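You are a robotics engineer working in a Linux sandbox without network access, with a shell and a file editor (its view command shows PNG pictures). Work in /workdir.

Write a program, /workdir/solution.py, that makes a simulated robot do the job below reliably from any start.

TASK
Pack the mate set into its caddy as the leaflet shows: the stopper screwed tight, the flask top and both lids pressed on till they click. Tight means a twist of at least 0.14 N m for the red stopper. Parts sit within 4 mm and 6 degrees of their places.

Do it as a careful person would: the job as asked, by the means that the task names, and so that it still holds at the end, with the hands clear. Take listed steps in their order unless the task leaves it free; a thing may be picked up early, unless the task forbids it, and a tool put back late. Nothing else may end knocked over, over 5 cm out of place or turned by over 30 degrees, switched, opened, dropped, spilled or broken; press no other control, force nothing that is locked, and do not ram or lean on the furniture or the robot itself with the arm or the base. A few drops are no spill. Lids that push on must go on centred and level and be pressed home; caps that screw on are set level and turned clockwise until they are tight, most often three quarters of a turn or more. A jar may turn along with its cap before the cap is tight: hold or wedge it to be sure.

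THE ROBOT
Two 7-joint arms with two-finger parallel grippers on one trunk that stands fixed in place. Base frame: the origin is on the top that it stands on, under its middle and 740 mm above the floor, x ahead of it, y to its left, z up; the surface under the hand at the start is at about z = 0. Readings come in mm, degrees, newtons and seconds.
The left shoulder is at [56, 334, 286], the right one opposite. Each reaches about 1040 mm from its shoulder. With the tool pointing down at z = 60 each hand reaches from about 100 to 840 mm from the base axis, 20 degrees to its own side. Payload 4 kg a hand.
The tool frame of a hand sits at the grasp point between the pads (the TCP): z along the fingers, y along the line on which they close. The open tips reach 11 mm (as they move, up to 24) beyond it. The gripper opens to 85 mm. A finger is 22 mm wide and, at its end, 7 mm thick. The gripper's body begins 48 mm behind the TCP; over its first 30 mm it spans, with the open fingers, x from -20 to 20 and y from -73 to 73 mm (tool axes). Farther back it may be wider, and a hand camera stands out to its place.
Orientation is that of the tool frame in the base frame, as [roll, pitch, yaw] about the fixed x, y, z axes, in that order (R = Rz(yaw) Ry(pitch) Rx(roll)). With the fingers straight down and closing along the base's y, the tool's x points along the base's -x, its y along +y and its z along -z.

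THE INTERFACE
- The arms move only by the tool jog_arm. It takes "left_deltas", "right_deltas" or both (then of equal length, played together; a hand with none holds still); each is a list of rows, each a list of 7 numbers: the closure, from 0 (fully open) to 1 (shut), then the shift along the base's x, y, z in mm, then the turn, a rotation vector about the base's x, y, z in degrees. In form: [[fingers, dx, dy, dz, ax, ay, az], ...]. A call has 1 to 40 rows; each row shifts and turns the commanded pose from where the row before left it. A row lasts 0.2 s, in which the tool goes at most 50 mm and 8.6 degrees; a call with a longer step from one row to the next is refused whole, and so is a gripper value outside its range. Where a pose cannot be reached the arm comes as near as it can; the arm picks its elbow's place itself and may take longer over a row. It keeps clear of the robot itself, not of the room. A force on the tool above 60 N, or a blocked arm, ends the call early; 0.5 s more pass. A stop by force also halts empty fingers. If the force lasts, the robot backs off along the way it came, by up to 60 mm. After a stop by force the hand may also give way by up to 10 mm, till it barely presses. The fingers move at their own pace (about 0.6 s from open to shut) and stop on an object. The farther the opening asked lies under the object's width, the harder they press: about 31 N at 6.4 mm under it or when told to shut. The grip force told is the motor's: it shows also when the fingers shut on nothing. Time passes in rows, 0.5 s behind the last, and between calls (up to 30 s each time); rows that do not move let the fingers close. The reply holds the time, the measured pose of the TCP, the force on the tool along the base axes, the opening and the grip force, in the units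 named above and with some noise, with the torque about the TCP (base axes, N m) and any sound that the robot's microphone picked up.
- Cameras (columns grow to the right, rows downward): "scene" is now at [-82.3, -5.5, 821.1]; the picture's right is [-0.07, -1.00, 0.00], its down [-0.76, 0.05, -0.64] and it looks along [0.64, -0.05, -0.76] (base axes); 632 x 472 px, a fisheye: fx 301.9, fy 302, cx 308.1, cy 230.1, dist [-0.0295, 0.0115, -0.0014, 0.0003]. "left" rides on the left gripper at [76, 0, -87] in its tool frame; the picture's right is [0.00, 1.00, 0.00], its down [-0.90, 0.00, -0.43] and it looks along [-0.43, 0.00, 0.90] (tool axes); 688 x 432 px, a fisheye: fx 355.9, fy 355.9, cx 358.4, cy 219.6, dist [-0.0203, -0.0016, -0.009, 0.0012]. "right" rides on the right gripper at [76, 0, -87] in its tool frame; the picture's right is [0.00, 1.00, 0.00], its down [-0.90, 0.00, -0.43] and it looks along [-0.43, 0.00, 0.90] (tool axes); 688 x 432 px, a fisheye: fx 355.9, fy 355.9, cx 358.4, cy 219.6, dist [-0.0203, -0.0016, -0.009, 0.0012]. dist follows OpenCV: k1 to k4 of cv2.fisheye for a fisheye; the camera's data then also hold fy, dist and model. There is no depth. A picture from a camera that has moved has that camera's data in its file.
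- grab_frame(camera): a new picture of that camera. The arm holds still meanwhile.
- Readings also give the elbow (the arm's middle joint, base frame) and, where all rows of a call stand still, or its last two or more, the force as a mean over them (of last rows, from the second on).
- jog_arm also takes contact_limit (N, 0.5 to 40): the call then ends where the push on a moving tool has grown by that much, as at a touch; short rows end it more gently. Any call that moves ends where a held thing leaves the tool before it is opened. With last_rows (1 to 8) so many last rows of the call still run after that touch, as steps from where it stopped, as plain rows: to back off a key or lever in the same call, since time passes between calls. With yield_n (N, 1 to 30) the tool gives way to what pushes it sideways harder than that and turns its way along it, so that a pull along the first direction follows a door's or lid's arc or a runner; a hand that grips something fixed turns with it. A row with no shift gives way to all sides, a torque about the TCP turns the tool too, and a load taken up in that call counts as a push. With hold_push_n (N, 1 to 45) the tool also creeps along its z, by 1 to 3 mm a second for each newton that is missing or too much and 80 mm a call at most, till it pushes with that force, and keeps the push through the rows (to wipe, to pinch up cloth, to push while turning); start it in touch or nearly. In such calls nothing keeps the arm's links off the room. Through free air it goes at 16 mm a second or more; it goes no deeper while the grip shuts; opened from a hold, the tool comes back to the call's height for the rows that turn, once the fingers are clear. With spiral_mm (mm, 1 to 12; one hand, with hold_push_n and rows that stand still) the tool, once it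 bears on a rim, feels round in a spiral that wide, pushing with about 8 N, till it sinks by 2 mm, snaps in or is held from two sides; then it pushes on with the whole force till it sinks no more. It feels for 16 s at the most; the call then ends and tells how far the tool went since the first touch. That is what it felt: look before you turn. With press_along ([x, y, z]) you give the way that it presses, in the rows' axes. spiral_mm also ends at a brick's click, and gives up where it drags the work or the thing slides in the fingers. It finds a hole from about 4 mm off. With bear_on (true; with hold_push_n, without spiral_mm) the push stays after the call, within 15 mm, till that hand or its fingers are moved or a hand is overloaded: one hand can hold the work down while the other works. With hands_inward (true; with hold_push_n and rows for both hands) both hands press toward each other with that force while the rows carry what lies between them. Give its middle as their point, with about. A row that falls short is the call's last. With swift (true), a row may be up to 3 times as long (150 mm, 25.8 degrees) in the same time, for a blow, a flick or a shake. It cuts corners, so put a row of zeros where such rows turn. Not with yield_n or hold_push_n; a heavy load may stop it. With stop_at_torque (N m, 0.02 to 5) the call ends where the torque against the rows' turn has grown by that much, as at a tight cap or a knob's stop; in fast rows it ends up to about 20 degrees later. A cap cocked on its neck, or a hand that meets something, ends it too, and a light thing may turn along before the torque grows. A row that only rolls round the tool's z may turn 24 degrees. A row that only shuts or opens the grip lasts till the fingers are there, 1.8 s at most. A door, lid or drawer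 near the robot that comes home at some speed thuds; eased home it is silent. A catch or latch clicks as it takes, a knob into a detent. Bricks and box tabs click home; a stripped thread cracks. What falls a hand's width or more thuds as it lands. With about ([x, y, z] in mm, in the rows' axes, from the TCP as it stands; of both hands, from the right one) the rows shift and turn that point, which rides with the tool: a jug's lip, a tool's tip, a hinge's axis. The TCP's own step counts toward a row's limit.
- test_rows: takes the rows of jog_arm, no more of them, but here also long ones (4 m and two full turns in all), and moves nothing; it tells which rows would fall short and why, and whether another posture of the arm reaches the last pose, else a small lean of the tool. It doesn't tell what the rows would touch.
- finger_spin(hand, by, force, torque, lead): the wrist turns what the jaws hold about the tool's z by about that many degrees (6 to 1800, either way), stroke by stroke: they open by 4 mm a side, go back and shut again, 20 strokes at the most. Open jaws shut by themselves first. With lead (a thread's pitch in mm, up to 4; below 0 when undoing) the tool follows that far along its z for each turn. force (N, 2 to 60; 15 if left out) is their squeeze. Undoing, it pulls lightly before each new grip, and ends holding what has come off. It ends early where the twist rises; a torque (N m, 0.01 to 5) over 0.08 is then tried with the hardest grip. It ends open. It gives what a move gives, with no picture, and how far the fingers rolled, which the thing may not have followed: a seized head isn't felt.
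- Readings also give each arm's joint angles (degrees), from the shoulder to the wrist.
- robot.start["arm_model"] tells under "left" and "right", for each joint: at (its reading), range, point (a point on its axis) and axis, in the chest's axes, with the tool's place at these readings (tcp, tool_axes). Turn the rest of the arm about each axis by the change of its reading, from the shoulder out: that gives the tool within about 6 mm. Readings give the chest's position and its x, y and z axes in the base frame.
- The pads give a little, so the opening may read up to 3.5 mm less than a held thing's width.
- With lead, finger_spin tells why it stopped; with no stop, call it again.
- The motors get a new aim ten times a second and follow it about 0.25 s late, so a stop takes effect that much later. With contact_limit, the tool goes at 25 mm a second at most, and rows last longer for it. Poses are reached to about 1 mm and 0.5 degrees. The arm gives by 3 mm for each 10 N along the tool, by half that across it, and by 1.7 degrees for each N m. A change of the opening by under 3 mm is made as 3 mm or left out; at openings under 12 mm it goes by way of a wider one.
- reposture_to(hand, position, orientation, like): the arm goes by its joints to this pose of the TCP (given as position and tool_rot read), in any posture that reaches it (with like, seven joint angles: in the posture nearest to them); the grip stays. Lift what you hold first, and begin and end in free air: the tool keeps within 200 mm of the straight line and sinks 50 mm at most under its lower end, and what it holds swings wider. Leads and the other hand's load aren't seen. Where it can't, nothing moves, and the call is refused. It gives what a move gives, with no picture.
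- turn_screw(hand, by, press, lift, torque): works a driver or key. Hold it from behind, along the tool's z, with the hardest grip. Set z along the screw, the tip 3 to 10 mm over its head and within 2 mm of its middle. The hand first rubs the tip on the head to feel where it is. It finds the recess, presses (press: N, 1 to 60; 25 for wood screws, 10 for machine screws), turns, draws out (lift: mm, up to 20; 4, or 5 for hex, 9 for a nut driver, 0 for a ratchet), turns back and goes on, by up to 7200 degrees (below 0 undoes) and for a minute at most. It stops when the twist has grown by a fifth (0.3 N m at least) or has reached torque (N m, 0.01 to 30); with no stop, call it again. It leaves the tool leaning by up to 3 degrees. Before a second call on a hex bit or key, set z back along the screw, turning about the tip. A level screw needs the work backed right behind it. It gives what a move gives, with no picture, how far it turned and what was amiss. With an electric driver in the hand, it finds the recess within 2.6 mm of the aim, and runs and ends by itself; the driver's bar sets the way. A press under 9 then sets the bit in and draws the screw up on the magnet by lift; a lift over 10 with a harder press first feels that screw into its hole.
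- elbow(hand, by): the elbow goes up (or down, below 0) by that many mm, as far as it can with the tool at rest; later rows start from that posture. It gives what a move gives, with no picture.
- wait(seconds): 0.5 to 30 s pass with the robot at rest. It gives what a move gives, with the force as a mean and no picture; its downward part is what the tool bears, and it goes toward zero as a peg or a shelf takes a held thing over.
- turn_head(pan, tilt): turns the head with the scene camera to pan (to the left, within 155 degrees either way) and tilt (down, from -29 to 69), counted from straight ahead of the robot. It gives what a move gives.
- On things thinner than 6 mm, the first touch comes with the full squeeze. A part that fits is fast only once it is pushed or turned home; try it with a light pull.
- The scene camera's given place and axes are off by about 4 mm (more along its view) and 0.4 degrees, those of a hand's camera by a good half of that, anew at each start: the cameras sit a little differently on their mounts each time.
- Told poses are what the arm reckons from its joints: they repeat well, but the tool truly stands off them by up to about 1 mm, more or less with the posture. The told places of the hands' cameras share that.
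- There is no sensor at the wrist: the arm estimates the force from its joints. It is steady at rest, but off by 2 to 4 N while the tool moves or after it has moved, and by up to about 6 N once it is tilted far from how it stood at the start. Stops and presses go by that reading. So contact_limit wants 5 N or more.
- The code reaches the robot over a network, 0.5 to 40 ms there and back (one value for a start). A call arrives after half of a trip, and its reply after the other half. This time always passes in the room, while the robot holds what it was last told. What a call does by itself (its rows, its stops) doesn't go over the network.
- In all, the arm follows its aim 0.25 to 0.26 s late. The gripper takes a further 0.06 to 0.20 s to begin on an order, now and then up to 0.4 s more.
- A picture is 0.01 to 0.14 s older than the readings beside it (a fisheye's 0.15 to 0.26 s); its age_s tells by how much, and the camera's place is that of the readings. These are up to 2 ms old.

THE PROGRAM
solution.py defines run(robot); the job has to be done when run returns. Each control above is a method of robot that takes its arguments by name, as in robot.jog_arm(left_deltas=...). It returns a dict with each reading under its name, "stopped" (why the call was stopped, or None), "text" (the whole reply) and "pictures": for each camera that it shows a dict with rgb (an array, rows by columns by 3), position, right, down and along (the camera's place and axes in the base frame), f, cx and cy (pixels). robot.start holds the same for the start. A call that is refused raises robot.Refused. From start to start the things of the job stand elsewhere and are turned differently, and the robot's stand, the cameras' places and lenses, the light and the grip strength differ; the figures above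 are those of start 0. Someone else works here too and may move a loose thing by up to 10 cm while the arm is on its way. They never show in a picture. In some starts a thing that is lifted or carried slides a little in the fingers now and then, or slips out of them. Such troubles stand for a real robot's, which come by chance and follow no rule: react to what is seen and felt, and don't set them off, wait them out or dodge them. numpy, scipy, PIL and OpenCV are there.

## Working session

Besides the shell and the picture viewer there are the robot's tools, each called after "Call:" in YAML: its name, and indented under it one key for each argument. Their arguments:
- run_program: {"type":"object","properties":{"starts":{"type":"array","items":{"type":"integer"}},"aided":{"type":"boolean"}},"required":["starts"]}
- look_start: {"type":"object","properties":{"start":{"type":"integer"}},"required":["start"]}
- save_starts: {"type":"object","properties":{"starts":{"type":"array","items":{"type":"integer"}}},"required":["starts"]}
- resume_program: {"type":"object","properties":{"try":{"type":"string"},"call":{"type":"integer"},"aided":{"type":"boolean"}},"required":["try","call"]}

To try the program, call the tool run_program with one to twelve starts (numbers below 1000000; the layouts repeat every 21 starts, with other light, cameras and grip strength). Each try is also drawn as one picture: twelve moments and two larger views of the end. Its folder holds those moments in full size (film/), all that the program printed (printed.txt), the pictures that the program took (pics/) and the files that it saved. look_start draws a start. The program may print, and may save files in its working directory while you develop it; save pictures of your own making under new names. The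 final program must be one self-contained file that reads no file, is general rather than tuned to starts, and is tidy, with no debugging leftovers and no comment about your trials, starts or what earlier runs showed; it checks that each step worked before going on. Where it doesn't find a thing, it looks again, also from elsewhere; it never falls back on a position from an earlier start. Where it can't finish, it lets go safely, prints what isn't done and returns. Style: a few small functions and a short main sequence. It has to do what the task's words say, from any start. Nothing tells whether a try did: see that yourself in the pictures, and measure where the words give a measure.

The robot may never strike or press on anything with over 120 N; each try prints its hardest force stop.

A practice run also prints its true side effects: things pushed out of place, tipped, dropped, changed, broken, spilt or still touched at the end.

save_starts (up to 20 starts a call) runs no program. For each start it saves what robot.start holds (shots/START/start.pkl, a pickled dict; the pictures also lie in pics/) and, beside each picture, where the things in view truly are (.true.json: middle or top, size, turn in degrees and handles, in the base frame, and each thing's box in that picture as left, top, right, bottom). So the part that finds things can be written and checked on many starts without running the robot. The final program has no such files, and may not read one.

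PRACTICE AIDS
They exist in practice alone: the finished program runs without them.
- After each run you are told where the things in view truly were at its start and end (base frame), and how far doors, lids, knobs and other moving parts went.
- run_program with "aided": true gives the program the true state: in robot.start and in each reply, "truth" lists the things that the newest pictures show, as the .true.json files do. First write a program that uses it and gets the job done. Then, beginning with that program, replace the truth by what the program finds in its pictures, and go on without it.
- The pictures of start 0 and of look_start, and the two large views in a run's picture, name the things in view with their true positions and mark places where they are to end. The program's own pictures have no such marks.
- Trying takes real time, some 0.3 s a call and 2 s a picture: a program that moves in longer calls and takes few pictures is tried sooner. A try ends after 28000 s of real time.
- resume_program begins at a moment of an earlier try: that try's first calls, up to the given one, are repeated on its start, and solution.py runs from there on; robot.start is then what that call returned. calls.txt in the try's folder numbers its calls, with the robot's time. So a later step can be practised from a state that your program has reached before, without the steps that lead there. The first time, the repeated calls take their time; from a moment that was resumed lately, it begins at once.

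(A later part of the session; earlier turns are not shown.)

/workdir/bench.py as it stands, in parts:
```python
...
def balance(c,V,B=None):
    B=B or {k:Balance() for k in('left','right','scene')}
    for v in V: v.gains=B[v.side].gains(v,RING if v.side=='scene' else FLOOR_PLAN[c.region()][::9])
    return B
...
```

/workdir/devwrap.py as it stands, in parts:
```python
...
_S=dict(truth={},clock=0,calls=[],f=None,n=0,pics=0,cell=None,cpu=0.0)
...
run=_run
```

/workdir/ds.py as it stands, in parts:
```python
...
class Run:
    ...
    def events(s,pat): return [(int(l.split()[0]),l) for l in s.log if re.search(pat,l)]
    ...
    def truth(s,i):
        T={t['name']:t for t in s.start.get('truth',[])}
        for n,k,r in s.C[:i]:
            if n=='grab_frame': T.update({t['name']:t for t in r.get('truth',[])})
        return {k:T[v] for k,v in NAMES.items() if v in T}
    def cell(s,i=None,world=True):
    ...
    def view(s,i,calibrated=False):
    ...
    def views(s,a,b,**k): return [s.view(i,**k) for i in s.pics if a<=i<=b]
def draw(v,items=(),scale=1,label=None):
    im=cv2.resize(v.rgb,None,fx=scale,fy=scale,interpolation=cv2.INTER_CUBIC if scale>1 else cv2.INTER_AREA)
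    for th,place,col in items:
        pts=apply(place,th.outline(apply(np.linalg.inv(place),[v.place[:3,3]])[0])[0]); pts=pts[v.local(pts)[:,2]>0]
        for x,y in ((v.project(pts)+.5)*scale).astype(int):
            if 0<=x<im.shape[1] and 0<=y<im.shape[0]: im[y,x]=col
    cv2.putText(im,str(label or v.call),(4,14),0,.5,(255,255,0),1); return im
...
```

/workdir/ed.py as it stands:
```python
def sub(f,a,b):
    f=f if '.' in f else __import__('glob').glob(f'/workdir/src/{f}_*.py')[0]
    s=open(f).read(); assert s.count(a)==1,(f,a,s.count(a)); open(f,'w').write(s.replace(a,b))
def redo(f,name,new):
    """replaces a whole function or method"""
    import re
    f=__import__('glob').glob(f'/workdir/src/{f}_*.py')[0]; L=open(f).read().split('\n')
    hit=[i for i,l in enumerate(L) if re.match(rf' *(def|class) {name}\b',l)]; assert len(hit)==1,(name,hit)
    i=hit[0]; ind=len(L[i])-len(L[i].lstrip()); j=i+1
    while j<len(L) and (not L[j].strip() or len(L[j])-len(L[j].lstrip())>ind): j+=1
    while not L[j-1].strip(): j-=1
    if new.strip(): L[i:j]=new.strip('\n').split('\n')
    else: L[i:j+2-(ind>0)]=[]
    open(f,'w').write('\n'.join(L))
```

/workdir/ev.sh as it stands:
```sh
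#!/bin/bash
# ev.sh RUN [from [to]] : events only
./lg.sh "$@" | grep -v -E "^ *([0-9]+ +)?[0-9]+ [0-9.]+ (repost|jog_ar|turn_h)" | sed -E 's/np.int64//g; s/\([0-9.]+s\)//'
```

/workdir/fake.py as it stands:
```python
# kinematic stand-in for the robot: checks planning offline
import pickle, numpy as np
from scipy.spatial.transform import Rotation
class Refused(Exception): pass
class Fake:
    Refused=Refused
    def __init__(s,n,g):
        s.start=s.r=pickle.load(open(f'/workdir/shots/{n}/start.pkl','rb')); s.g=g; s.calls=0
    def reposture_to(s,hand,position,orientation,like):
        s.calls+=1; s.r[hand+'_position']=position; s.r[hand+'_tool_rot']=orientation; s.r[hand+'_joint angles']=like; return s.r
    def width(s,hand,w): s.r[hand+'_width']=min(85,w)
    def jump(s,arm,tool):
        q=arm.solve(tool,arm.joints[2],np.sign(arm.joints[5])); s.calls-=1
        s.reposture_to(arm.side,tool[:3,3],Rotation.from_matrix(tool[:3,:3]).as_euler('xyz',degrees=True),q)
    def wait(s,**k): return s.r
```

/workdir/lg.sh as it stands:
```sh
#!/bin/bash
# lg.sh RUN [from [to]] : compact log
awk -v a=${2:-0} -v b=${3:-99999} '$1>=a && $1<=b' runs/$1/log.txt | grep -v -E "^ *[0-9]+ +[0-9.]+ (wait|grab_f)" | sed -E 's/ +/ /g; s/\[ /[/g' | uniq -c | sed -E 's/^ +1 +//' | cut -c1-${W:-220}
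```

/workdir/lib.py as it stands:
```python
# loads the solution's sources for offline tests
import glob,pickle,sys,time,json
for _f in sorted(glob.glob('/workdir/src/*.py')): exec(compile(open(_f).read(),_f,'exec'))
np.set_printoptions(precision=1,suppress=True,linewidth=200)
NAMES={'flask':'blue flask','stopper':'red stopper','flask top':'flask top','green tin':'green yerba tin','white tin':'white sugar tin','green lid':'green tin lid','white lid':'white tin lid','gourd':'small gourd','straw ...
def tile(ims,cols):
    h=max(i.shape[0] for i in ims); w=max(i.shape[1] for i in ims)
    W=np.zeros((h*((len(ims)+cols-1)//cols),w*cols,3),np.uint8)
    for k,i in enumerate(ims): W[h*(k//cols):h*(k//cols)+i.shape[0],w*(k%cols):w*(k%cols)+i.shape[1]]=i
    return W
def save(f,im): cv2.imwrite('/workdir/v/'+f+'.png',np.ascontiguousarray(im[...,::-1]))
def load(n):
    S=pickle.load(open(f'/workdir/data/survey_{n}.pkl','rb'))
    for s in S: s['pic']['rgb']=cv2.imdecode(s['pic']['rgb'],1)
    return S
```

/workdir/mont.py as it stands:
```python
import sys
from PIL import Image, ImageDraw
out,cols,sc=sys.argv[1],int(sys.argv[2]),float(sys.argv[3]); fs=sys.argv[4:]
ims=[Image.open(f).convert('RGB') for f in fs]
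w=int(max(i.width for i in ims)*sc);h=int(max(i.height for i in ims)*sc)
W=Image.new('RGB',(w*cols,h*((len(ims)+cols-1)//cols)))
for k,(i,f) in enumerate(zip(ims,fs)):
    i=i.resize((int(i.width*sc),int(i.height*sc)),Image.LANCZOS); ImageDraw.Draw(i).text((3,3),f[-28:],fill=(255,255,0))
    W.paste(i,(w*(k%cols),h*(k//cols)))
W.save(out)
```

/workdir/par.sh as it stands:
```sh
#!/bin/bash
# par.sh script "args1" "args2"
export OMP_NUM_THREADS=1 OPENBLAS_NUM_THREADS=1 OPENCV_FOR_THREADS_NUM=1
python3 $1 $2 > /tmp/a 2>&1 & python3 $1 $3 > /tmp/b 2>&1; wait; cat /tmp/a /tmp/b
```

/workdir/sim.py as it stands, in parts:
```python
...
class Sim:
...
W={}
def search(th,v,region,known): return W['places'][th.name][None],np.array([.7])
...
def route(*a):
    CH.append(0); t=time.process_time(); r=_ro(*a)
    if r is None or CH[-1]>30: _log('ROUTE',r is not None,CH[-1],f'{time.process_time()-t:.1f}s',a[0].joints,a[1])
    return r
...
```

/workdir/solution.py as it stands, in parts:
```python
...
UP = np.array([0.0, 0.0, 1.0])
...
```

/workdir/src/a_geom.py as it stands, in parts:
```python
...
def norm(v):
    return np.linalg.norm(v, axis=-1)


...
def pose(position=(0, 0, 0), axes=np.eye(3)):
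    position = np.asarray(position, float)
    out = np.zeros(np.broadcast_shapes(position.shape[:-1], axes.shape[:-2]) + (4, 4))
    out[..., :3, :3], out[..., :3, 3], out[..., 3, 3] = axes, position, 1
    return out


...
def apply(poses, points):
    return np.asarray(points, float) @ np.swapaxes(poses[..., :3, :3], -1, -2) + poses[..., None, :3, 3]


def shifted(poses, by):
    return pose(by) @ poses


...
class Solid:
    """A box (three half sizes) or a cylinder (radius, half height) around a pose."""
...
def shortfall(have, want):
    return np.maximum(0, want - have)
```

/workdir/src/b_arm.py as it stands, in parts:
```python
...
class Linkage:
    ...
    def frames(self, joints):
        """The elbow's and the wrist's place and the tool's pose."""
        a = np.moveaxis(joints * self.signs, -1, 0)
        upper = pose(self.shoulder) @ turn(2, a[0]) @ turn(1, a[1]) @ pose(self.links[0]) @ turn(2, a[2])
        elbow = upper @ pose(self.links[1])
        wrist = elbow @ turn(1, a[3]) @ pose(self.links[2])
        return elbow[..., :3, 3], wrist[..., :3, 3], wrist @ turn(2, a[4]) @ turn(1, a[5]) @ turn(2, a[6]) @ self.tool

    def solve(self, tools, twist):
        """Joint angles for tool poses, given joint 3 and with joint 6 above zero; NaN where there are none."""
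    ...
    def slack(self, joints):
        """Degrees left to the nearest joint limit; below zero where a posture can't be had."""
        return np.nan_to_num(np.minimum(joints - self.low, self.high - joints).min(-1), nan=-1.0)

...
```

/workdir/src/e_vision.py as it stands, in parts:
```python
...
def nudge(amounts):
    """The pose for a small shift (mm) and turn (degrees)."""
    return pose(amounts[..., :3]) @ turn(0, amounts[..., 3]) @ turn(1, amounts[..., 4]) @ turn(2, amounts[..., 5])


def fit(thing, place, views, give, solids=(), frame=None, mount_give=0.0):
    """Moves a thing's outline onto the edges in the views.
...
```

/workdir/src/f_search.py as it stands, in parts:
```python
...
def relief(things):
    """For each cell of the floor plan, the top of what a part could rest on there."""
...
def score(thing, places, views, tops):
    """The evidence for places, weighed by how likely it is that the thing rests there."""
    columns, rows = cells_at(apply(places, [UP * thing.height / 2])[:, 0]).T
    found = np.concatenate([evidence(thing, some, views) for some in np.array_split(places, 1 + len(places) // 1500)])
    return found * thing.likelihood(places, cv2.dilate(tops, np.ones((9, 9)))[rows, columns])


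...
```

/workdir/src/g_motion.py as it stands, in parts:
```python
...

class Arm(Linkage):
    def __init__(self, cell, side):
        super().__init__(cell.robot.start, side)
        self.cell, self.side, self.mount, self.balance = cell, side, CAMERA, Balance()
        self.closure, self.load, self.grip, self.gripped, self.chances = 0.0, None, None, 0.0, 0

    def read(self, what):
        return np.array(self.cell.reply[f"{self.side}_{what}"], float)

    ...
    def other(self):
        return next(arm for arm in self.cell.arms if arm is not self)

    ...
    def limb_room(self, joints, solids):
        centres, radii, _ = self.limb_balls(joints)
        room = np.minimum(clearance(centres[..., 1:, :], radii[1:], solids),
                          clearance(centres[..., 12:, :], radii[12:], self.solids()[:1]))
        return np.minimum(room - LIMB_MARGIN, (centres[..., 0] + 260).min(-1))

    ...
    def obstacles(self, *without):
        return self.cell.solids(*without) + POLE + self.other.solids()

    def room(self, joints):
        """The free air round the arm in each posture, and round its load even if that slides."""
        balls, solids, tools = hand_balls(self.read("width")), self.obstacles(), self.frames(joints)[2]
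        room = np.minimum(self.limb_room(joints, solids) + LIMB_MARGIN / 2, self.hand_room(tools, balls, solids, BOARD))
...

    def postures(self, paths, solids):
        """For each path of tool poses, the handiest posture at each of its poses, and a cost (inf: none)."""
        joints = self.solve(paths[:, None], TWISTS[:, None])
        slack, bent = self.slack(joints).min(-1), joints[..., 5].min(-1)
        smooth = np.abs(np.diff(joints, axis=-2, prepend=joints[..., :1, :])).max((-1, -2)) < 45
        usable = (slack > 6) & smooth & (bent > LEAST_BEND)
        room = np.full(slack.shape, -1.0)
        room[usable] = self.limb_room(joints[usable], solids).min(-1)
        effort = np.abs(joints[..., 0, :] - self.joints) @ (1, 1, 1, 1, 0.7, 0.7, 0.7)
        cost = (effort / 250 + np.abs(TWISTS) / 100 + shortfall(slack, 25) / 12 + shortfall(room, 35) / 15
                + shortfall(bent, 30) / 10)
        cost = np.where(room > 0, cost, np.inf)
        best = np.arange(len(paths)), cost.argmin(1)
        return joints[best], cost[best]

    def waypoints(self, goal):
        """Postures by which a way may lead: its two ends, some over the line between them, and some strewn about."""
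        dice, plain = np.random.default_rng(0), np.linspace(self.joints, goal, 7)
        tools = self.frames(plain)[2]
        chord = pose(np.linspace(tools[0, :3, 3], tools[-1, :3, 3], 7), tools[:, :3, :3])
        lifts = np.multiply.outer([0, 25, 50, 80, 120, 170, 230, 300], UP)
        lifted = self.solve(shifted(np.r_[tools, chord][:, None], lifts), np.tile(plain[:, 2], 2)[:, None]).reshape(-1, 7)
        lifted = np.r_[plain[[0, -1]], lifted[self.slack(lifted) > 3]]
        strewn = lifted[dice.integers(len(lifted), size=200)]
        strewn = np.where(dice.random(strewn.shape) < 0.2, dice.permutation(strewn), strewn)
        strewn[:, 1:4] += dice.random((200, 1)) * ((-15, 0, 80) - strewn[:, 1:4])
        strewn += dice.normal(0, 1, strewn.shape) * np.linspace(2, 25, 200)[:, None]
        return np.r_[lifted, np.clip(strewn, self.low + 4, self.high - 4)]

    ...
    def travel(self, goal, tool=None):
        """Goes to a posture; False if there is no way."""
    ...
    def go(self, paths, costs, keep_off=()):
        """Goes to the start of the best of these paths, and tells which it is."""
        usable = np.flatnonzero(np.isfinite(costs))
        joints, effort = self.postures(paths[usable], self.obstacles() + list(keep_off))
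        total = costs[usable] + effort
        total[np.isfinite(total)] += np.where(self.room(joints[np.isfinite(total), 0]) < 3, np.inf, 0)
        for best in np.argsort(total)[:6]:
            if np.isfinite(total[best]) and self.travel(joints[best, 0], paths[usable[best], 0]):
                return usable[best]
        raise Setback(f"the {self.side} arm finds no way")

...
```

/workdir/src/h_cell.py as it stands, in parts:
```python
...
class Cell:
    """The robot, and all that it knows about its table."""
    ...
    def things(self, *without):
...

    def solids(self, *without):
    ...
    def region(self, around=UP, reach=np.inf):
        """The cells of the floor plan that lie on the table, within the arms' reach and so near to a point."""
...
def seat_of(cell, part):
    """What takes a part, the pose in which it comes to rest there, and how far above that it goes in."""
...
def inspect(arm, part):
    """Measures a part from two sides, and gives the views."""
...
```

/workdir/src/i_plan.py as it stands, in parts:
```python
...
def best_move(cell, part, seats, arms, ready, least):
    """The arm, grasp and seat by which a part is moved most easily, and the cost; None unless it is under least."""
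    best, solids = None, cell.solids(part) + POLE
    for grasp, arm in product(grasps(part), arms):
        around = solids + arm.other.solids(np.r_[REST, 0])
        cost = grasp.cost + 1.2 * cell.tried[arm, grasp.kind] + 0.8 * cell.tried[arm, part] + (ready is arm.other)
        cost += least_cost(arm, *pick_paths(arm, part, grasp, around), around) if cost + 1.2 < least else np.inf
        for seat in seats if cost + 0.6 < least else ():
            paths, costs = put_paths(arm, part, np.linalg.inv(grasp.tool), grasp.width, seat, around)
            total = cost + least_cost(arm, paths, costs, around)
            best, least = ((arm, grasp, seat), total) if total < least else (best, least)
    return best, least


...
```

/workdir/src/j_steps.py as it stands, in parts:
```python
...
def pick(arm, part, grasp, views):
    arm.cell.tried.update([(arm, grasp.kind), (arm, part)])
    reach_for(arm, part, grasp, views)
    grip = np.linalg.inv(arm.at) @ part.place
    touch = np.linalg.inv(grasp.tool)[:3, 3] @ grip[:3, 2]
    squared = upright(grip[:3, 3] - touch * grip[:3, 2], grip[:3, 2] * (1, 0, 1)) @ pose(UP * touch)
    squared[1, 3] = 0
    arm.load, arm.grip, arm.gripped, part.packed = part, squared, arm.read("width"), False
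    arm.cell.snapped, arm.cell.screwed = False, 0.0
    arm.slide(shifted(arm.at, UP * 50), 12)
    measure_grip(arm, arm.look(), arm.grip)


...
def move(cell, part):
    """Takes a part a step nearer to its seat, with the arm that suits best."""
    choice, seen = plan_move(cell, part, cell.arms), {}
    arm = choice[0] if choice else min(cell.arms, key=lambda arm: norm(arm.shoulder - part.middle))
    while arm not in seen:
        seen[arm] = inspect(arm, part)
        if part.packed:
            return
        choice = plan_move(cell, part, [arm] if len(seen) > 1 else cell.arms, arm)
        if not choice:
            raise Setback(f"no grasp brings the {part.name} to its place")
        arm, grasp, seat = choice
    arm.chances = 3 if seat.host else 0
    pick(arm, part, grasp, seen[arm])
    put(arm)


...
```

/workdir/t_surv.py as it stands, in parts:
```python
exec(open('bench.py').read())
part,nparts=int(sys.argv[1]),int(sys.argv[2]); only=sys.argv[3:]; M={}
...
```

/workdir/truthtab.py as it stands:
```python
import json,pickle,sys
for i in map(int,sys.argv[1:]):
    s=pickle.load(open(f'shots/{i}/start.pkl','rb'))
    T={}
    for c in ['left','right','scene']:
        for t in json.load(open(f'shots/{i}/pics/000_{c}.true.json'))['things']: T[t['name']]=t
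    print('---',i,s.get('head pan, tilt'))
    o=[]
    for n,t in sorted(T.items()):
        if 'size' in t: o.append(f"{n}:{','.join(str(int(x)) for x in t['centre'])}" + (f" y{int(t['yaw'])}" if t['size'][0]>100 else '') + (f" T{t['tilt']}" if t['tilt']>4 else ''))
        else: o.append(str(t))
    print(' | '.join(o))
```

```bash
cd /workdir; cat > t_route.py <<'E'
# collects route problems from the dry runs
exec(open('sim.py').read().split("if __name__")[0])
import copy
P=[]
_r2=Arm.route
def route(a,g):
    r=_r2(a,g)
    if r is None or CH[-1]>25:
        c=a.cell; P.append(dict(n=n,side=a.side,reply=dict(c.reply),goal=g,places={t.name:t.place for t in c.things()},clutter=[(s.place,s.half) for s in c.clutter],load=a.load and a.load.name,grip=a.grip))
    return r
Arm.route=route
for n in map(int,sys.argv[1:]):
    W.update(pickle.load(open(f'data/world_{n}.pkl','rb'))); sim=Sim(n); os.makedirs(f'runs/sim{n}',exist_ok=True)
    _S.update(logname=f'runs/sim{n}/log.txt',n=0,pics=0,calls=[],clock=0); run(sim)
pickle.dump(P,open(f'data/routes_{sys.argv[1]}.pkl','wb'))
E
time ./par.sh t_route.py "0 2 5 9" "3 7 10 15"
```

```text
The mate set is packed.
clock 893 real 65 cpu 64 calls 499 pics 93 MB 144
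Setback: the left arm finds no way
The mate set is packed.
clock 884 real 71 cpu 135 calls 487 pics 91 MB 144
Setback: the left arm finds no way
Setback: the left arm finds no way
Setback: the left arm finds no way
Setback: the left arm finds no way
Setback: the left arm finds no way
Not done: white tin, green tin, green lid, white lid, gourd, straw, brush
clock 428 real 93 cpu 228 calls 201 pics 38 MB 152
The mate set is packed.
clock 840 real 31 cpu 259 calls 461 pics 87 MB 152
The mate set is packed.
clock 847 real 47 cpu 47 calls 465 pics 88 MB 144
Setback: the right arm finds no way
The mate set is packed.
clock 809 real 42 cpu 88 calls 460 pics 88 MB 148
The mate set is packed.
clock 826 real 45 cpu 132 calls 456 pics 87 MB 148
The mate set is packed.
clock 958 real 59 cpu 191 calls 522 pics 97 MB 151
real	4m20.882s
user	7m29.780s
sys	0m0.427s
```

```bash
cd /workdir; cat > t_r2.py <<'E'
exec(open('lib.py').read())
class R: pass
def problems():
    P=sum((pickle.load(open(f,'rb')) for f in sorted(glob.glob('data/routes_*.pkl'))),[]); seen=set(); cells={}
    for p in P:
        key=(p['n'],tuple(np.round(p['reply'][p['side']+'_joint angles'])),tuple(np.round(p['goal'][:4]/15)))
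        if key in seen: continue
        seen.add(key)
        if p['n'] not in cells: r=R(); r.start=pickle.load(open(f"shots/{p['n']}/start.pkl",'rb')); cells[p['n']]=Cell(r)
        c=cells[p['n']]; c.reply=p['reply']; c.clutter=[Solid(*s) for s in p['clutter']]
        for t in (c.leaflet,c.caddy,*c.parts.values()): t.place=p['places'].get(t.name)
        a=c.arms[p['side']=='right']; a.other.load=None; a.load=c.parts.get(p['load']); a.grip=p['grip']
        yield p,a
if __name__=='__main__':
    _fl=Arm.flaws; N=[0]
    def fl(*a): N[0]+=1; return _fl(*a)
    Arm.flaws=fl; tot=bad=0; T=time.process_time(); E=[]
    for k,(p,a) in enumerate(problems()):
        N[0]=0; w=a.route(p['goal']); tot+=1
        if w is not None: E.append((np.abs(np.diff(w,axis=0)).max(1)/18+1.5).sum())
        if w is None:
            bad+=1; ends=np.array([a.joints,p['goal']]); print(k,p['n'],p['side'],p['load'],N[0],np.round(ends).astype(int).tolist(),'room',a.room(ends),'limb',a.limb_room(ends,a.obstacles())+6,a.frames(ends)[2][:,:3,3].round().tolist())
    print(tot,bad,f'{time.process_time()-T:.0f}s mean time {np.mean(E):.1f}')
E
OMP_NUM_THREADS=1 python3 t_r2.py
```

```text
3 0 right None 214 [[76, 57, 0, 119, 124, 73, 3], [-60, -5, 0, 100, 0, 75, 3]] room [ 11.2 196.2] limb [ 37.9 196.2] [[427.0, 139.0, 118.0], [226.0, -615.0, 373.0]]
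18 2 right None 228 [[81, 53, 0, 86, 84, 46, 52], [-60, -5, 0, 100, 0, 75, 52]] room [ 11.6 196. ] limb [ 11.6 196. ] [[380.0, 290.0, 119.0], [226.0, -615.0, 373.0]]
19 2 left None 197 [[-18, 13, -25, 93, 6, 75, 142], [147, 24, 0, 139, 24, 50, 132]] room [47.7 22.8] limb [47.7 50.8] [[445.0, 314.0, 306.0], [13.0, 187.0, 116.0]]
20 2 left None 197 [[-18, 13, -25, 93, 6, 75, 142], [150, 19, 0, 132, 19, 62, 136]] room [47.7 43.3] limb [47.7 52.2] [[445.0, 314.0, 306.0], [-16.0, 187.0, 157.0]]
21 2 left white tin 213 [[142, 38, 0, 137, 27, 50, -159], [-29, 52, -25, 80, -28, 73, -57]] room [12.4 20. ] limb [47.  50.2] [[47.0, 187.0, 86.0], [558.0, 245.0, 169.0]]
22 2 left white tin 221 [[142, 38, 0, 137, 27, 50, -159], [-23, 58, -25, 65, -21, 88, -55]] room [12.4 20. ] limb [47. 43.] [[47.0, 187.0, 86.0], [562.0, 243.0, 169.0]]
23 2 left white tin 212 [[142, 38, 0, 137, 27, 50, -159], [-18, 42, 0, 94, -53, 70, -45]] room [12.4  6.7] limb [47.  38.1] [[47.0, 187.0, 86.0], [554.0, 245.0, 169.0]]
30 5 left None 226 [[34, 37, 0, 54, 0, 89, 146], [140, 17, 0, 130, 17, 50, 147]] room [89.9 57.3] limb [224.7  72.2] [[529.0, 11.0, 306.0], [-60.0, 144.0, 136.0]]
31 5 left None 219 [[34, 37, 0, 54, 0, 89, 146], [142, 12, 0, 124, 14, 61, 149]] room [89.9 59. ] limb [224.7  72.2] [[529.0, 11.0, 306.0], [-77.0, 144.0, 183.0]]
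42 3 left None 230 [[67, 73, 0, 46, 64, 85, 60], [-60, -5, 0, 100, 0, 75, 60]] room [ 40.2 196.2] limb [ 40.2 196.2] [[557.0, -147.0, 122.0], [226.0, 615.0, 373.0]]
44 3 left None 231 [[67, 73, 0, 46, 64, 85, 60], [5, 33, 0, 94, 0, 56, 55]] room [40.2 82.7] limb [ 40.2 256. ] [[557.0, -147.0, 122.0], [523.0, 284.0, 139.0]]
56 7 right green lid 244 [[77, 41, 0, 88, -15, 51, 97], [24, 34, 0, 62, -12, 84, 88]] room [10.3 31.3] limb [43.9 77.7] [[109.0, 195.0, 102.0], [537.0, -51.0, 306.0]]
57 7 right green lid 240 [[77, 41, 0, 88, -15, 51, 97], [25, 29, 0, 70, -10, 75, 57]] room [10.3 31.3] limb [43.9 85.4] [[109.0, 195.0, 102.0], [535.0, -51.0, 306.0]]
68 13 51s mean time 8.2
```

```bash
cd /workdir; python3 - <<'E'
exec(open('/workdir/ed.py').read())
redo('g','waypoints','')
redo('g','route','''
    def overhead(self, ends):
        """Postures that hold the tool at various heights over the line between two ends."""
        plain = np.linspace(*ends, 5)
        tools = self.frames(plain)[2]
        chord = pose(np.linspace(tools[0, :3, 3], tools[-1, :3, 3], 5), tools[:, :3, :3])
        lifts = np.multiply.outer([0, 25, 50, 80, 120, 170, 230, 300], UP)
        found = self.solve(shifted(np.r_[tools, chord[1:-1]][:, None], lifts), np.r_[plain, plain[1:-1]][:, 2:3])
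        return found[self.slack(found) > 3]

    def explore(self, ends):
        """The postures of some way between two ends, found by growing a tree of free moves from each."""
        def grow(tree, target, limit):
            branch = min(tree, key=lambda branch: norm(branch[-1] - target))
            line = leg(branch[-1], target)[:limit]
            free = np.isfinite(np.r_[self.flaws(line, ends), np.inf]).argmin()
            if free == len(line) or free > 5:
                tree.append(branch + [line[-1 if free == len(line) else free - 3]])
            return free == len(line)

        low = np.maximum(ends.min(0) - (40, 50, 50, 50, 50, 50, 70), self.low + 4)
        high = np.minimum(ends.max(0) + (40, 15, 50, 50, 50, 50, 70), self.high - 4)
        trees = [[[end]] for end in ends]
        for target in np.random.default_rng(0).uniform(low, high, (500, 7)):
            grow(trees[0], target, 40)
            if grow(trees[1], trees[0][-1][-1], None):
                return np.array(trees[0][-1] + trees[1][-1][:-1])
            trees.reverse()
        return ends

    def shortest(self, ends, stops):
        """The shortest way between two ends, by some of the stops, that runs well clear; None if none is found."""
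        stops, checked = np.r_[ends, stops], set()
        spans, flaws = stops[:, None] - stops, self.flaws(stops, ends)
        efforts = 1.5 + np.abs(spans).max(-1) / 18 + (norm(spans) / 90) ** 2
        costs = efforts + np.maximum.outer(flaws, flaws)
        for _ in range(200):
            totals, onward = dijkstra(np.where(np.isfinite(costs), costs, 0), indices=1, return_predecessors=True)
            if not np.isfinite(totals[0]):
                break
            way = [0]
            while way[-1] != 1:
                way.append(onward[way[-1]])
            fresh = set(zip(way, way[1:])) - checked
            if not fresh:
                return stops[way]
            checked |= fresh
            for a, b in fresh:
                costs[a, b] = costs[b, a] = efforts[a, b] + self.flaws(leg(stops[a], stops[b]), ends).max()
        return None

    def route(self, goal):
        ends = np.array([self.joints, goal])
        way = self.shortest(ends, self.overhead(ends))
        return self.shortest(ends, self.explore(ends)) if way is None else way
''')
sub('g','''class Arm(Linkage):''','''def leg(a, b):
    """Postures close together from one to another."""
    return np.linspace(a, b, 3 + int(np.abs(b - a).sum() / 3))


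class Arm(Linkage):''')
E
OMP_NUM_THREADS=1 python3 t_r2.py
```

```text
20 2 left None 1219 [[-18, 13, -25, 93, 6, 75, 142], [150, 19, 0, 132, 19, 62, 136]] room [47.7 43.3] limb [47.7 52.2] [[445.0, 314.0, 306.0], [-16.0, 187.0, 157.0]]
21 2 left white tin 1134 [[142, 38, 0, 137, 27, 50, -159], [-29, 52, -25, 80, -28, 73, -57]] room [12.4 20. ] limb [47.  50.2] [[47.0, 187.0, 86.0], [558.0, 245.0, 169.0]]
22 2 left white tin 1083 [[142, 38, 0, 137, 27, 50, -159], [-23, 58, -25, 65, -21, 88, -55]] room [12.4 20. ] limb [47. 43.] [[47.0, 187.0, 86.0], [562.0, 243.0, 169.0]]
23 2 left white tin 1127 [[142, 38, 0, 137, 27, 50, -159], [-18, 42, 0, 94, -53, 70, -45]] room [12.4  6.7] limb [47.  38.1] [[47.0, 187.0, 86.0], [554.0, 245.0, 169.0]]
30 5 left None 1242 [[34, 37, 0, 54, 0, 89, 146], [140, 17, 0, 130, 17, 50, 147]] room [89.9 57.3] limb [224.7  72.2] [[529.0, 11.0, 306.0], [-60.0, 144.0, 136.0]]
68 5 87s mean time 8.9
```

```bash
cd /workdir; python3 mont.py v/a.png 2 1.0 shots/5/pics/000_scene.png shots/2/pics/000_scene.png shots/7/pics/000_scene.png shots/17/pics/000_scene.png 2>&1 | tail -1; grep -E "plan_move|SETBACK|ROUTE False" runs/sim5/log.txt | tail -22 | cut -c1-170; python3 truthtab.py 5 | cut -c1-400
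```

```text
 197  418.9 ROUTE False 219 1.2s [ 34.1  37.    0.   54.2   0.   88.8 145.9] [142.3  11.7   0.  123.7  13.8  61.3 149.3]
 197  418.9 ROUTE False 222 1.3s [ 34.1  37.    0.   54.2   0.   88.8 145.9] [140.2  16.6   0.  130.1  16.5  50.2  87.2]
 197  418.9 ROUTE False 221 1.2s [ 34.1  37.    0.   54.2   0.   88.8 145.9] [142.3  11.8   0.  123.7  13.8  61.3  89.3]
 197  418.9 ROUTE False 218 1.3s [ 34.1  37.    0.   54.2   0.   88.8 145.9] [140.2  16.6   0.  130.1  16.6  50.2  27.3]
 197  418.9 ROUTE False 221 1.2s [ 34.1  37.    0.   54.2   0.   88.8 145.9] [142.3  11.8   0.  123.7  13.8  61.3  29.3]
 197  418.9 SETBACK the left arm finds no way
 197  418.9   plan_move white tin left (np.int64(62), np.int64(180)) h69 cost 3.8  (8.8s)
 198  420.0 ROUTE False 226 1.3s [ 34.1  37.    0.   54.2   0.   88.8 145.9] [140.3  16.5   0.  130.1  16.5  50.2 147.2]
 198  420.0 ROUTE False 219 1.2s [ 34.1  37.    0.   54.2   0.   88.8 145.9] [142.3  11.7   0.  123.7  13.8  61.3 149.3]
 198  420.0 ROUTE False 222 1.3s [ 34.1  37.    0.   54.2   0.   88.8 145.9] [140.2  16.6   0.  130.1  16.5  50.2  87.2]
 198  420.0 ROUTE False 221 1.2s [ 34.1  37.    0.   54.2   0.   88.8 145.9] [142.3  11.8   0.  123.7  13.8  61.3  89.3]
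 198  420.0 ROUTE False 218 1.3s [ 34.1  37.    0.   54.2   0.   88.8 145.9] [140.2  16.6   0.  130.1  16.6  50.2  27.3]
 198  420.0 ROUTE False 221 1.3s [ 34.1  37.    0.   54.2   0.   88.8 145.9] [142.3  11.8   0.  123.7  13.8  61.3  29.3]
 198  420.0 SETBACK the left arm finds no way
 198  420.0   plan_move white tin left (np.int64(62), np.int64(180)) h69 cost 3.8  (9.2s)
 199  421.1 ROUTE False 226 1.3s [ 34.1  37.    0.   54.2   0.   88.8 145.9] [140.3  16.5   0.  130.1  16.5  50.2 147.2]
 199  421.1 ROUTE False 219 1.3s [ 34.1  37.    0.   54.2   0.   88.8 145.9] [142.3  11.7   0.  123.7  13.8  61.3 149.3]
 199  421.1 ROUTE False 222 1.4s [ 34.1  37.    0.   54.2   0.   88.8 145.9] [140.2  16.6   0.  130.1  16.5  50.2  87.2]
 199  421.1 ROUTE False 221 1.3s [ 34.1  37.    0.   54.2   0.   88.8 145.9] [142.3  11.8   0.  123.7  13.8  61.3  89.3]
 199  421.1 ROUTE False 218 1.3s [ 34.1  37.    0.   54.2   0.   88.8 145.9] [140.2  16.6   0.  130.1  16.6  50.2  27.3]
 199  421.1 ROUTE False 221 1.3s [ 34.1  37.    0.   54.2   0.   88.8 145.9] [142.3  11.8   0.  123.7  13.8  61.3  29.3]
 199  421.1 SETBACK the left arm finds no way
--- 5 [10.4, 66.5]
blue flask:758,-276,91 | flask board:670,-270,4 y153 | flask top:714,-145,33 T14 | green tin lid:385,179,18 T10 | green yerba tin:261,170,58 | mate caddy:433,-37,23 y-148 | mate set leaflet:268,-256,133 y136 | metal straw:190,87,92 | red stopper:696,-236,23 | small gourd:555,-303,47 | straw brush:149,127,83 | tin board:225,170,19 y138 | white sugar tin:-25,141,22 T90 | white tin lid:228,26,20 T17
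```

View /workdir/v/a.png

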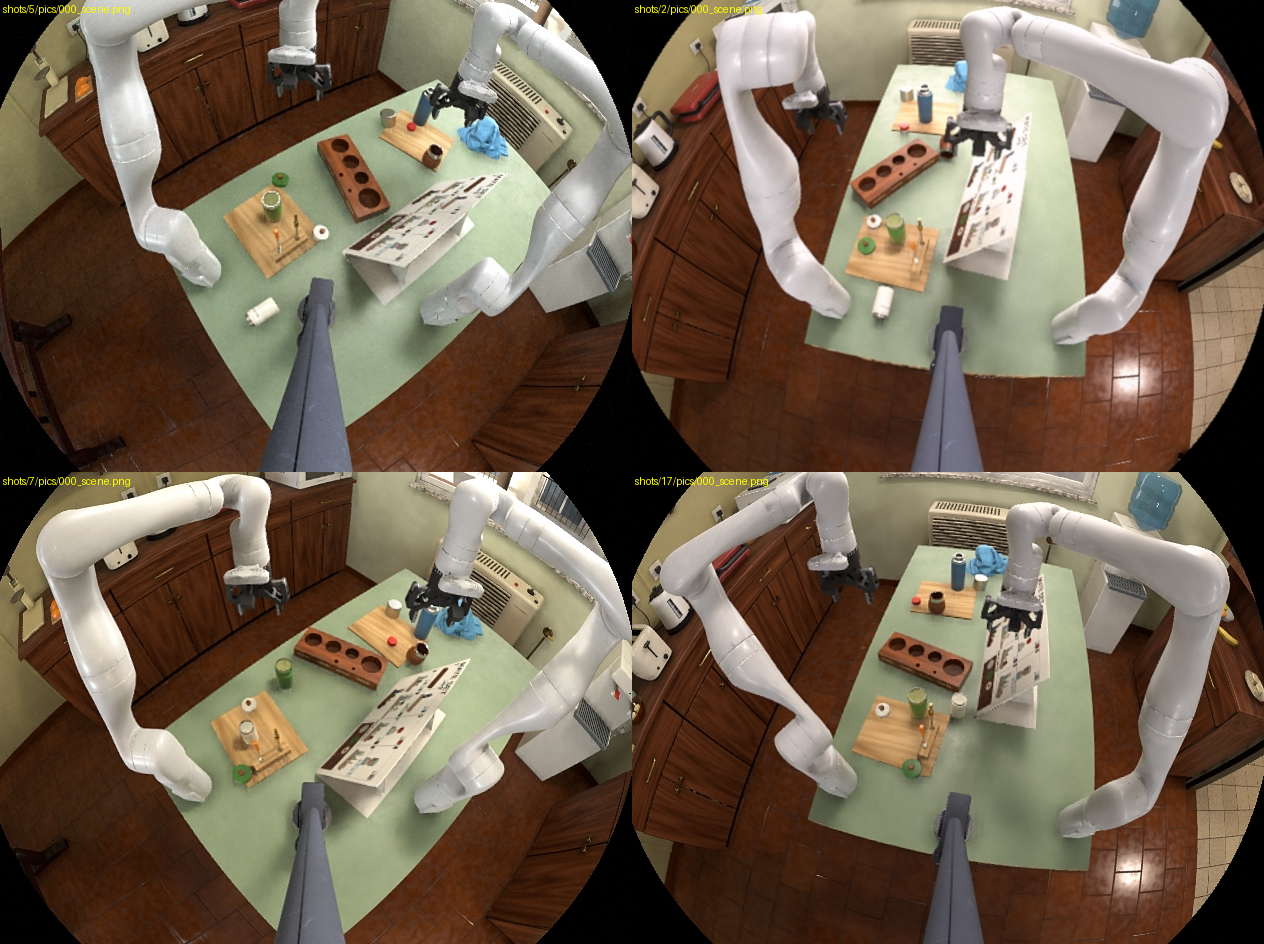

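```bash
cd /workdir; python3 - <<'E'
exec(open('/workdir/ed.py').read())
redo('g','explore','''
    def explore(self, ends):
        """The postures of some way between two ends, found by growing a tree of free moves from each."""
        def grow(tree, target):
            branch = min(tree, key=lambda branch: norm(branch[-1] - target))
            line = leg(branch[-1], target)
            free = np.isfinite(np.r_[self.flaws(line, ends), np.inf]).argmin()
            if free == len(line) or free > 5:
                tree.append(branch + [line[-1 if free == len(line) else free - 3]])
            return free == len(line)

        dice, trees = np.random.default_rng(0), [[[end]] for end in ends]
        for _ in range(500):
            joints = trees[0][int(len(trees[0]) * dice.random() ** 0.5)][-1]
            stirs = dice.normal(0, 1, (20, 7)) * (70, 70, 70, 12, 12, 25, 15) * dice.uniform(0.3, 1.3)
            targets = self.solve(self.frames(joints)[2] @ nudge(stirs), joints[2] * 0.8 + stirs[:, 6])
            targets = targets[self.slack(targets) > 3]
            targets = targets[np.isfinite(self.flaws(targets, ends))]
            if len(targets):
                grow(trees[0], targets[np.argmax(cKDTree([branch[-1] for branch in trees[0]]).query(targets)[0].clip(0, 60))])
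            if grow(trees[1], trees[0][-1][-1]):
                return np.array(trees[0][-1] + trees[1][-1][:-1])
            trees.reverse()
        return ends
''')
E
OMP_NUM_THREADS=1 python3 t_r2.py
```

```text
21 2 left white tin 1621 [[142, 38, 0, 137, 27, 50, -159], [-29, 52, -25, 80, -28, 73, -57]] room [12.4 20. ] limb [47.  50.2] [[47.0, 187.0, 86.0], [558.0, 245.0, 169.0]]
22 2 left white tin 1574 [[142, 38, 0, 137, 27, 50, -159], [-23, 58, -25, 65, -21, 88, -55]] room [12.4 20. ] limb [47. 43.] [[47.0, 187.0, 86.0], [562.0, 243.0, 169.0]]
23 2 left white tin 1613 [[142, 38, 0, 137, 27, 50, -159], [-18, 42, 0, 94, -53, 70, -45]] room [12.4  6.7] limb [47.  38.1] [[47.0, 187.0, 86.0], [554.0, 245.0, 169.0]]
68 3 95s mean time 9.5
```

```bash
cd /workdir; python3 - <<'E'
exec(open('/workdir/ed.py').read())
sub('g','''        for best in np.argsort(total)[:6]:
            if np.isfinite(total[best]) and self.travel(joints[best, 0], paths[usable[best], 0]):
                return usable[best]
''','''        for _ in range(3 * len(total) > 0 and 3):
            best = total.argmin()
            if np.isfinite(total[best]) and self.travel(joints[best, 0], paths[usable[best], 0]):
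                return usable[best]
            total += 4 * np.exp(-np.nan_to_num(norm(joints[:, 0] - joints[best, 0])) / 80)
            total[best] = np.inf
''')
sub('g','for _ in range(3 * len(total) > 0 and 3):','for _ in range(min(3, len(total))):')
sub('g','''                + shortfall(bent, 30) / 10)''','''                + shortfall(bent, 30) / 10 + shortfall(100, joints[..., 0, 0]) / 25)''')
sub('i','+ (ready is arm.other)','+ 1.8 * (ready is arm.other)')
sub('j','''    arm.cell.tried.update([(arm, grasp.kind), (arm, part)])
''','''    arm.cell.tried[arm, grasp.kind] += 1
''')
sub('j','''        seen[arm] = inspect(arm, part)
''','''        cell.tried[arm, part] += 1
        seen[arm] = inspect(arm, part)
''')
sub('g','for _ in range(500):','for _ in range(400):')
sub('sim.py',"if r is None or CH[-1]>30:","if r is None or CH[-1]>300:")
E
time ./par.sh sim.py "5 0 2 4 6 8 10 12" "7 1 3 9 11 13 14 15" | grep -v "^The mate" | paste - - | cut -c1-200; grep -E "ROUTE False|SETBACK" runs/sim[0-9]*/log.txt | cut -c1-200
```

```text
== 5	clock 815 real 49 cpu 49 calls 453 pics 87 MB 143
== 0	clock 887 real 52 cpu 100 calls 493 pics 93 MB 149
== 2	clock 878 real 57 cpu 157 calls 484 pics 91 MB 149
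== 4	clock 772 real 20 cpu 177 calls 446 pics 87 MB 150
== 6	clock 904 real 48 cpu 223 calls 511 pics 97 MB 152
== 8	clock 742 real 34 cpu 257 calls 428 pics 86 MB 156
== 10	clock 838 real 44 cpu 301 calls 460 pics 87 MB 156
== 12	clock 833 real 35 cpu 336 calls 464 pics 88 MB 161
== 7	clock 806 real 29 cpu 29 calls 455 pics 88 MB 143
== 1	clock 782 real 26 cpu 54 calls 448 pics 88 MB 149
== 3	clock 884 real 37 cpu 91 calls 490 pics 93 MB 151
== 9	clock 843 real 28 cpu 119 calls 460 pics 87 MB 151
short 1	== 11
clock 870 real 49 cpu 168 calls 485 pics 93 MB 153	== 13
clock 830 real 27 cpu 195 calls 466 pics 89 MB 155	== 14
clock 744 real 20 cpu 215 calls 432 pics 86 MB 159	== 15
clock 958 real 62 cpu 276 calls 519 pics 97 MB 162	
real	5m39.040s
user	10m11.088s
sys	0m0.658s
```

```bash
cd /workdir; grep -B3 -A1 "OUT OF" runs/sim9/log.txt | cut -c1-200; cat > t_id.py <<'E'
# identify on the recorded inspect views
exec(open('bench.py').read())
INV={v:k for k,v in NAMES.items()}
for n in sorted(os.listdir('keep'))[int(sys.argv[1])::2]:
    if not n.startswith(sys.argv[2]): continue
    R=Run(n); c0=R.cell(); B=balance(c0,R.views(0,R.surveyed)); out=[]
    ins=[i for i in R.pics if 'inspect' in R.ctx[i]]
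    for a,b in zip(ins[::2],ins[1::2]):
        l=next((l for i,l in R.events(r'  search ') if i==b),None)
        if not l: continue
        name=re.search(r'search (.*?) v\d',l)[1]; c=R.cell(b); V=[R.view(a),R.view(b)]; balance(c,V,B); th=c.parts[name]; T=R.truth(b)[name]
        for p in c.parts.values(): p.packed=p is not th and norm(p.middle-seat_of(c,p).place[:3,3]-UP*p.height/2)<15
        others=c.things(th); P,S=search(th,V,c.region(th.middle,140),others); rows=[]
        for g in P:
            pl,sh,_=fit(th,g,V,(5,5,5,10,10,10),c.solids(th)); rows.append((norm(apply(pl,[UP*th.height/2])[0]-T['centre']),sh,score(th,pl[None],V,relief(others))[0]))
        good=max([r for r in rows if r[0]<6],key=lambda r:r[1]*r[2],default=(0,0,0)); bad=max([r for r in rows if r[0]>20],key=lambda r:r[1]*r[2],default=(0,0,0))
        out.append(f"{name[:1]+name.split()[-1][:3]}@{b} {good[1]:.2f}*{good[2]:.2f}|{bad[1]:.2f}*{bad[2]:.2f}".replace('0.','.'))
    print(n[4:],'  '.join(out),flush=True)
E
time ./par.sh t_id.py "0 020" "1 020"
```

```text
   1    0.0 OUT OF REACH [108.  -33.9  76.7  97.7  32.8  91.  146.6] [  59.4    8.7   76.7   97.8   -8.6   80.4 -161.5]
   1    0.9 jog_ar survey>slide l p[399.5 367.9 337.4] F[-0.1 -0.1 -0.1] w85.0
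start0 ffla@116 .92*.47|.32*.30  ssto@153 .74*.57|.00*.00  ssto@257 .69*.56|.00*.00
start13 ffla@106 .92*.46|.28*.28  ssto@139 .74*.71|.00*.00  ftop@214 .79*.65|.00*.00  wtin@256 .86*.66|.30*.34  gtin@294 .83*.48|.29*.30  glid@328 .80*.70|.19*.25  wlid@368 .87*.73|.19*.18  ggou@408 .81*.59|.23*.35  sstr@441 .82*.57|.47*.24  bbru@476 .89*.68|.40*.33
start2 ffla@101 .85*.40|.21*.23  ffla@117 .86*.44|.24*.27  ssto@156 .80*.71|.00*.00  ftop@238 .87*.56|.13*.29  wtin@284 .83*.64|.30*.41  wtin@305 .82*.65|.46*.38  wtin@328 .83*.62|.40*.40  wtin@340 .83*.62|.47*.42
start4 ffla@100 .93*.53|.15*.27  ssto@133 .83*.71|.23*.33  ftop@198 .85*.65|.00*.00  wtin@249 .78*.62|.26*.32  gtin@285 .85*.40|.24*.27  gtin@300 .83*.42|.27*.24  glid@332 .70*.66|.19*.25  glid@364 .83*.67|.06*.21  glid@397 .00*.00|.00*.10  glid@421 .00*.00|.00*.20
start1 ffla@102 .98*.38|.75*.41  ffla@117 .93*.68|.65*.51  ffla@125 .93*.67|.68*.56  ssto@165 .90*.72|.21*.33  ftop@229 .79*.65|.00*.00  wtin@279 .69*.64|.30*.36  gtin@317 .89*.46|.32*.27  glid@353 .83*.72|.24*.29  wlid@397 .85*.63|.16*.21  ggou@447 .76*.58|.00*.00  sstr@480 .79*.58|.37*.38  bbru@517 .87*.67|.39*.36
start15 ffla@98 .86*.59|.68*.50  ffla@130 .87*.66|.75*.57  ssto@168 .79*.48|.00*.00  ssto@273 .82*.59|.00*.00
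start3 ffla@91 .93*.42|.30*.27  ssto@125 .79*.73|.00*.00  ftop@200 .00*.00|.00*.11  ftop@218 .00*.00|.44*.17  ftop@235 .89*.60|.19*.40  wtin@284 .81*.58|.41*.18  gtin@327 .74*.60|.29*.30  glid@364 .80*.65|.36*.26  glid@377 .82*.71|.30*.30
start9 ffla@105 .47*.51|.35*.31  ffla@124 .00*.00|.56*.34  ffla@142 .16*.12|.75*.11  ffla@159 .73*.47|.25*.32
real	1m11.754s
user	2m17.581s
sys	0m0.628s
```

```bash
cd /workdir; python3 - <<'E'
exec(open('bench.py').read())
R=Run('020_start9'); ins=[i for i in R.pics if 'inspect' in R.ctx[i]]; print(ins)
ims=[]
for i in ins[:2]+ins[-2:]:
    c=R.cell(i); th=c.parts['flask']; v=R.view(i); ims.append(draw(v,[(th,th.place,(255,0,0))],0.9))
print(R.truth(i)['flask']); save('a',tile(ims,2))
E
./ev.sh 020_start9 89 170 | cut -c1-170
```

```text
[100, 105, 119, 124, 137, 142, 154, 159]
{'name': 'blue flask', 'centre': [932.0, 230.0, 91.0], 'size': [58.0, 58.0, 165.0], 'yaw': 142.0, 'tilt': 0, 'foot_top_z': [8.0, 173.0]}
89 150.9 search caddy v3 [0.54, 0.41, 0.34, 0.31] [545.8 199.4 23. ] T0 err[2.8 -0.6 0. ] t0 
89 150.9 identify caddy [543.9 200. 22.3] T0 err[0.9 0. -0.7] t0 share 0.99 like 0.51 mount [-1.1 1.1 -0.5] [-0.13, -0.21, -0.29] 
89 150.9 plan_move flask left ((50), (180)) h81 cost 2.3 
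105 180.8 search flask v2 [0.44, 0.37, 0.36, 0.35] [935.9 223.5 89.9] T1 err[3.9 -6.5 -1.1] t0 
105 180.8 SETBACK the flask isn't where it was
113 188.6 search flask v2 [0.49, 0.49, 0.47, 0.47] [1046.7 44.8 39.7] T100 err[114.7 -185.2 -51.3] t0 
113 188.6 plan_move flask NONE 
124 219.2 search flask v2 [0.38, 0.35, 0.34, 0.34] [1064.8 19.5 29.4] T90 err[132.8 -210.5 -61.6] t0 
124 219.2 SETBACK the flask isn't where it was
132 227.7 search flask v2 [0.44, 0.43, 0.39, 0.39] [1058.3 26.7 35.2] T93 err[126.3 -203.3 -55.8] t0 
132 227.7 plan_move flask NONE 
142 253.8 search flask v2 [0.34, 0.33, 0.32, 0.31] [1078.2 -4.9 35.8] T98 err[146.2 -234.9 -55.2] t0 
142 253.8 SETBACK the flask isn't where it was
150 266.7 search flask v2 [0.53, 0.43, 0.41, 0.39] [935.6 232. 85.7] T2 err[3.6 2. -5.3] t0 
150 266.7 plan_move flask left ((50), (180)) h78 cost 2.3 
159 278.2 search flask v2 [0.35, 0.34, 0.33, 0.32] [1053.6 135.6 34. ] T89 err[121.6 -94.4 -57. ] t0 
159 278.2 SETBACK the flask isn't where it was
167 286.1 search flask v2 [0.48, 0.48, 0.46, 0.42] [934.9 226.5 88.4] T0 err[2.9 -3.5 -2.6] t0 
```

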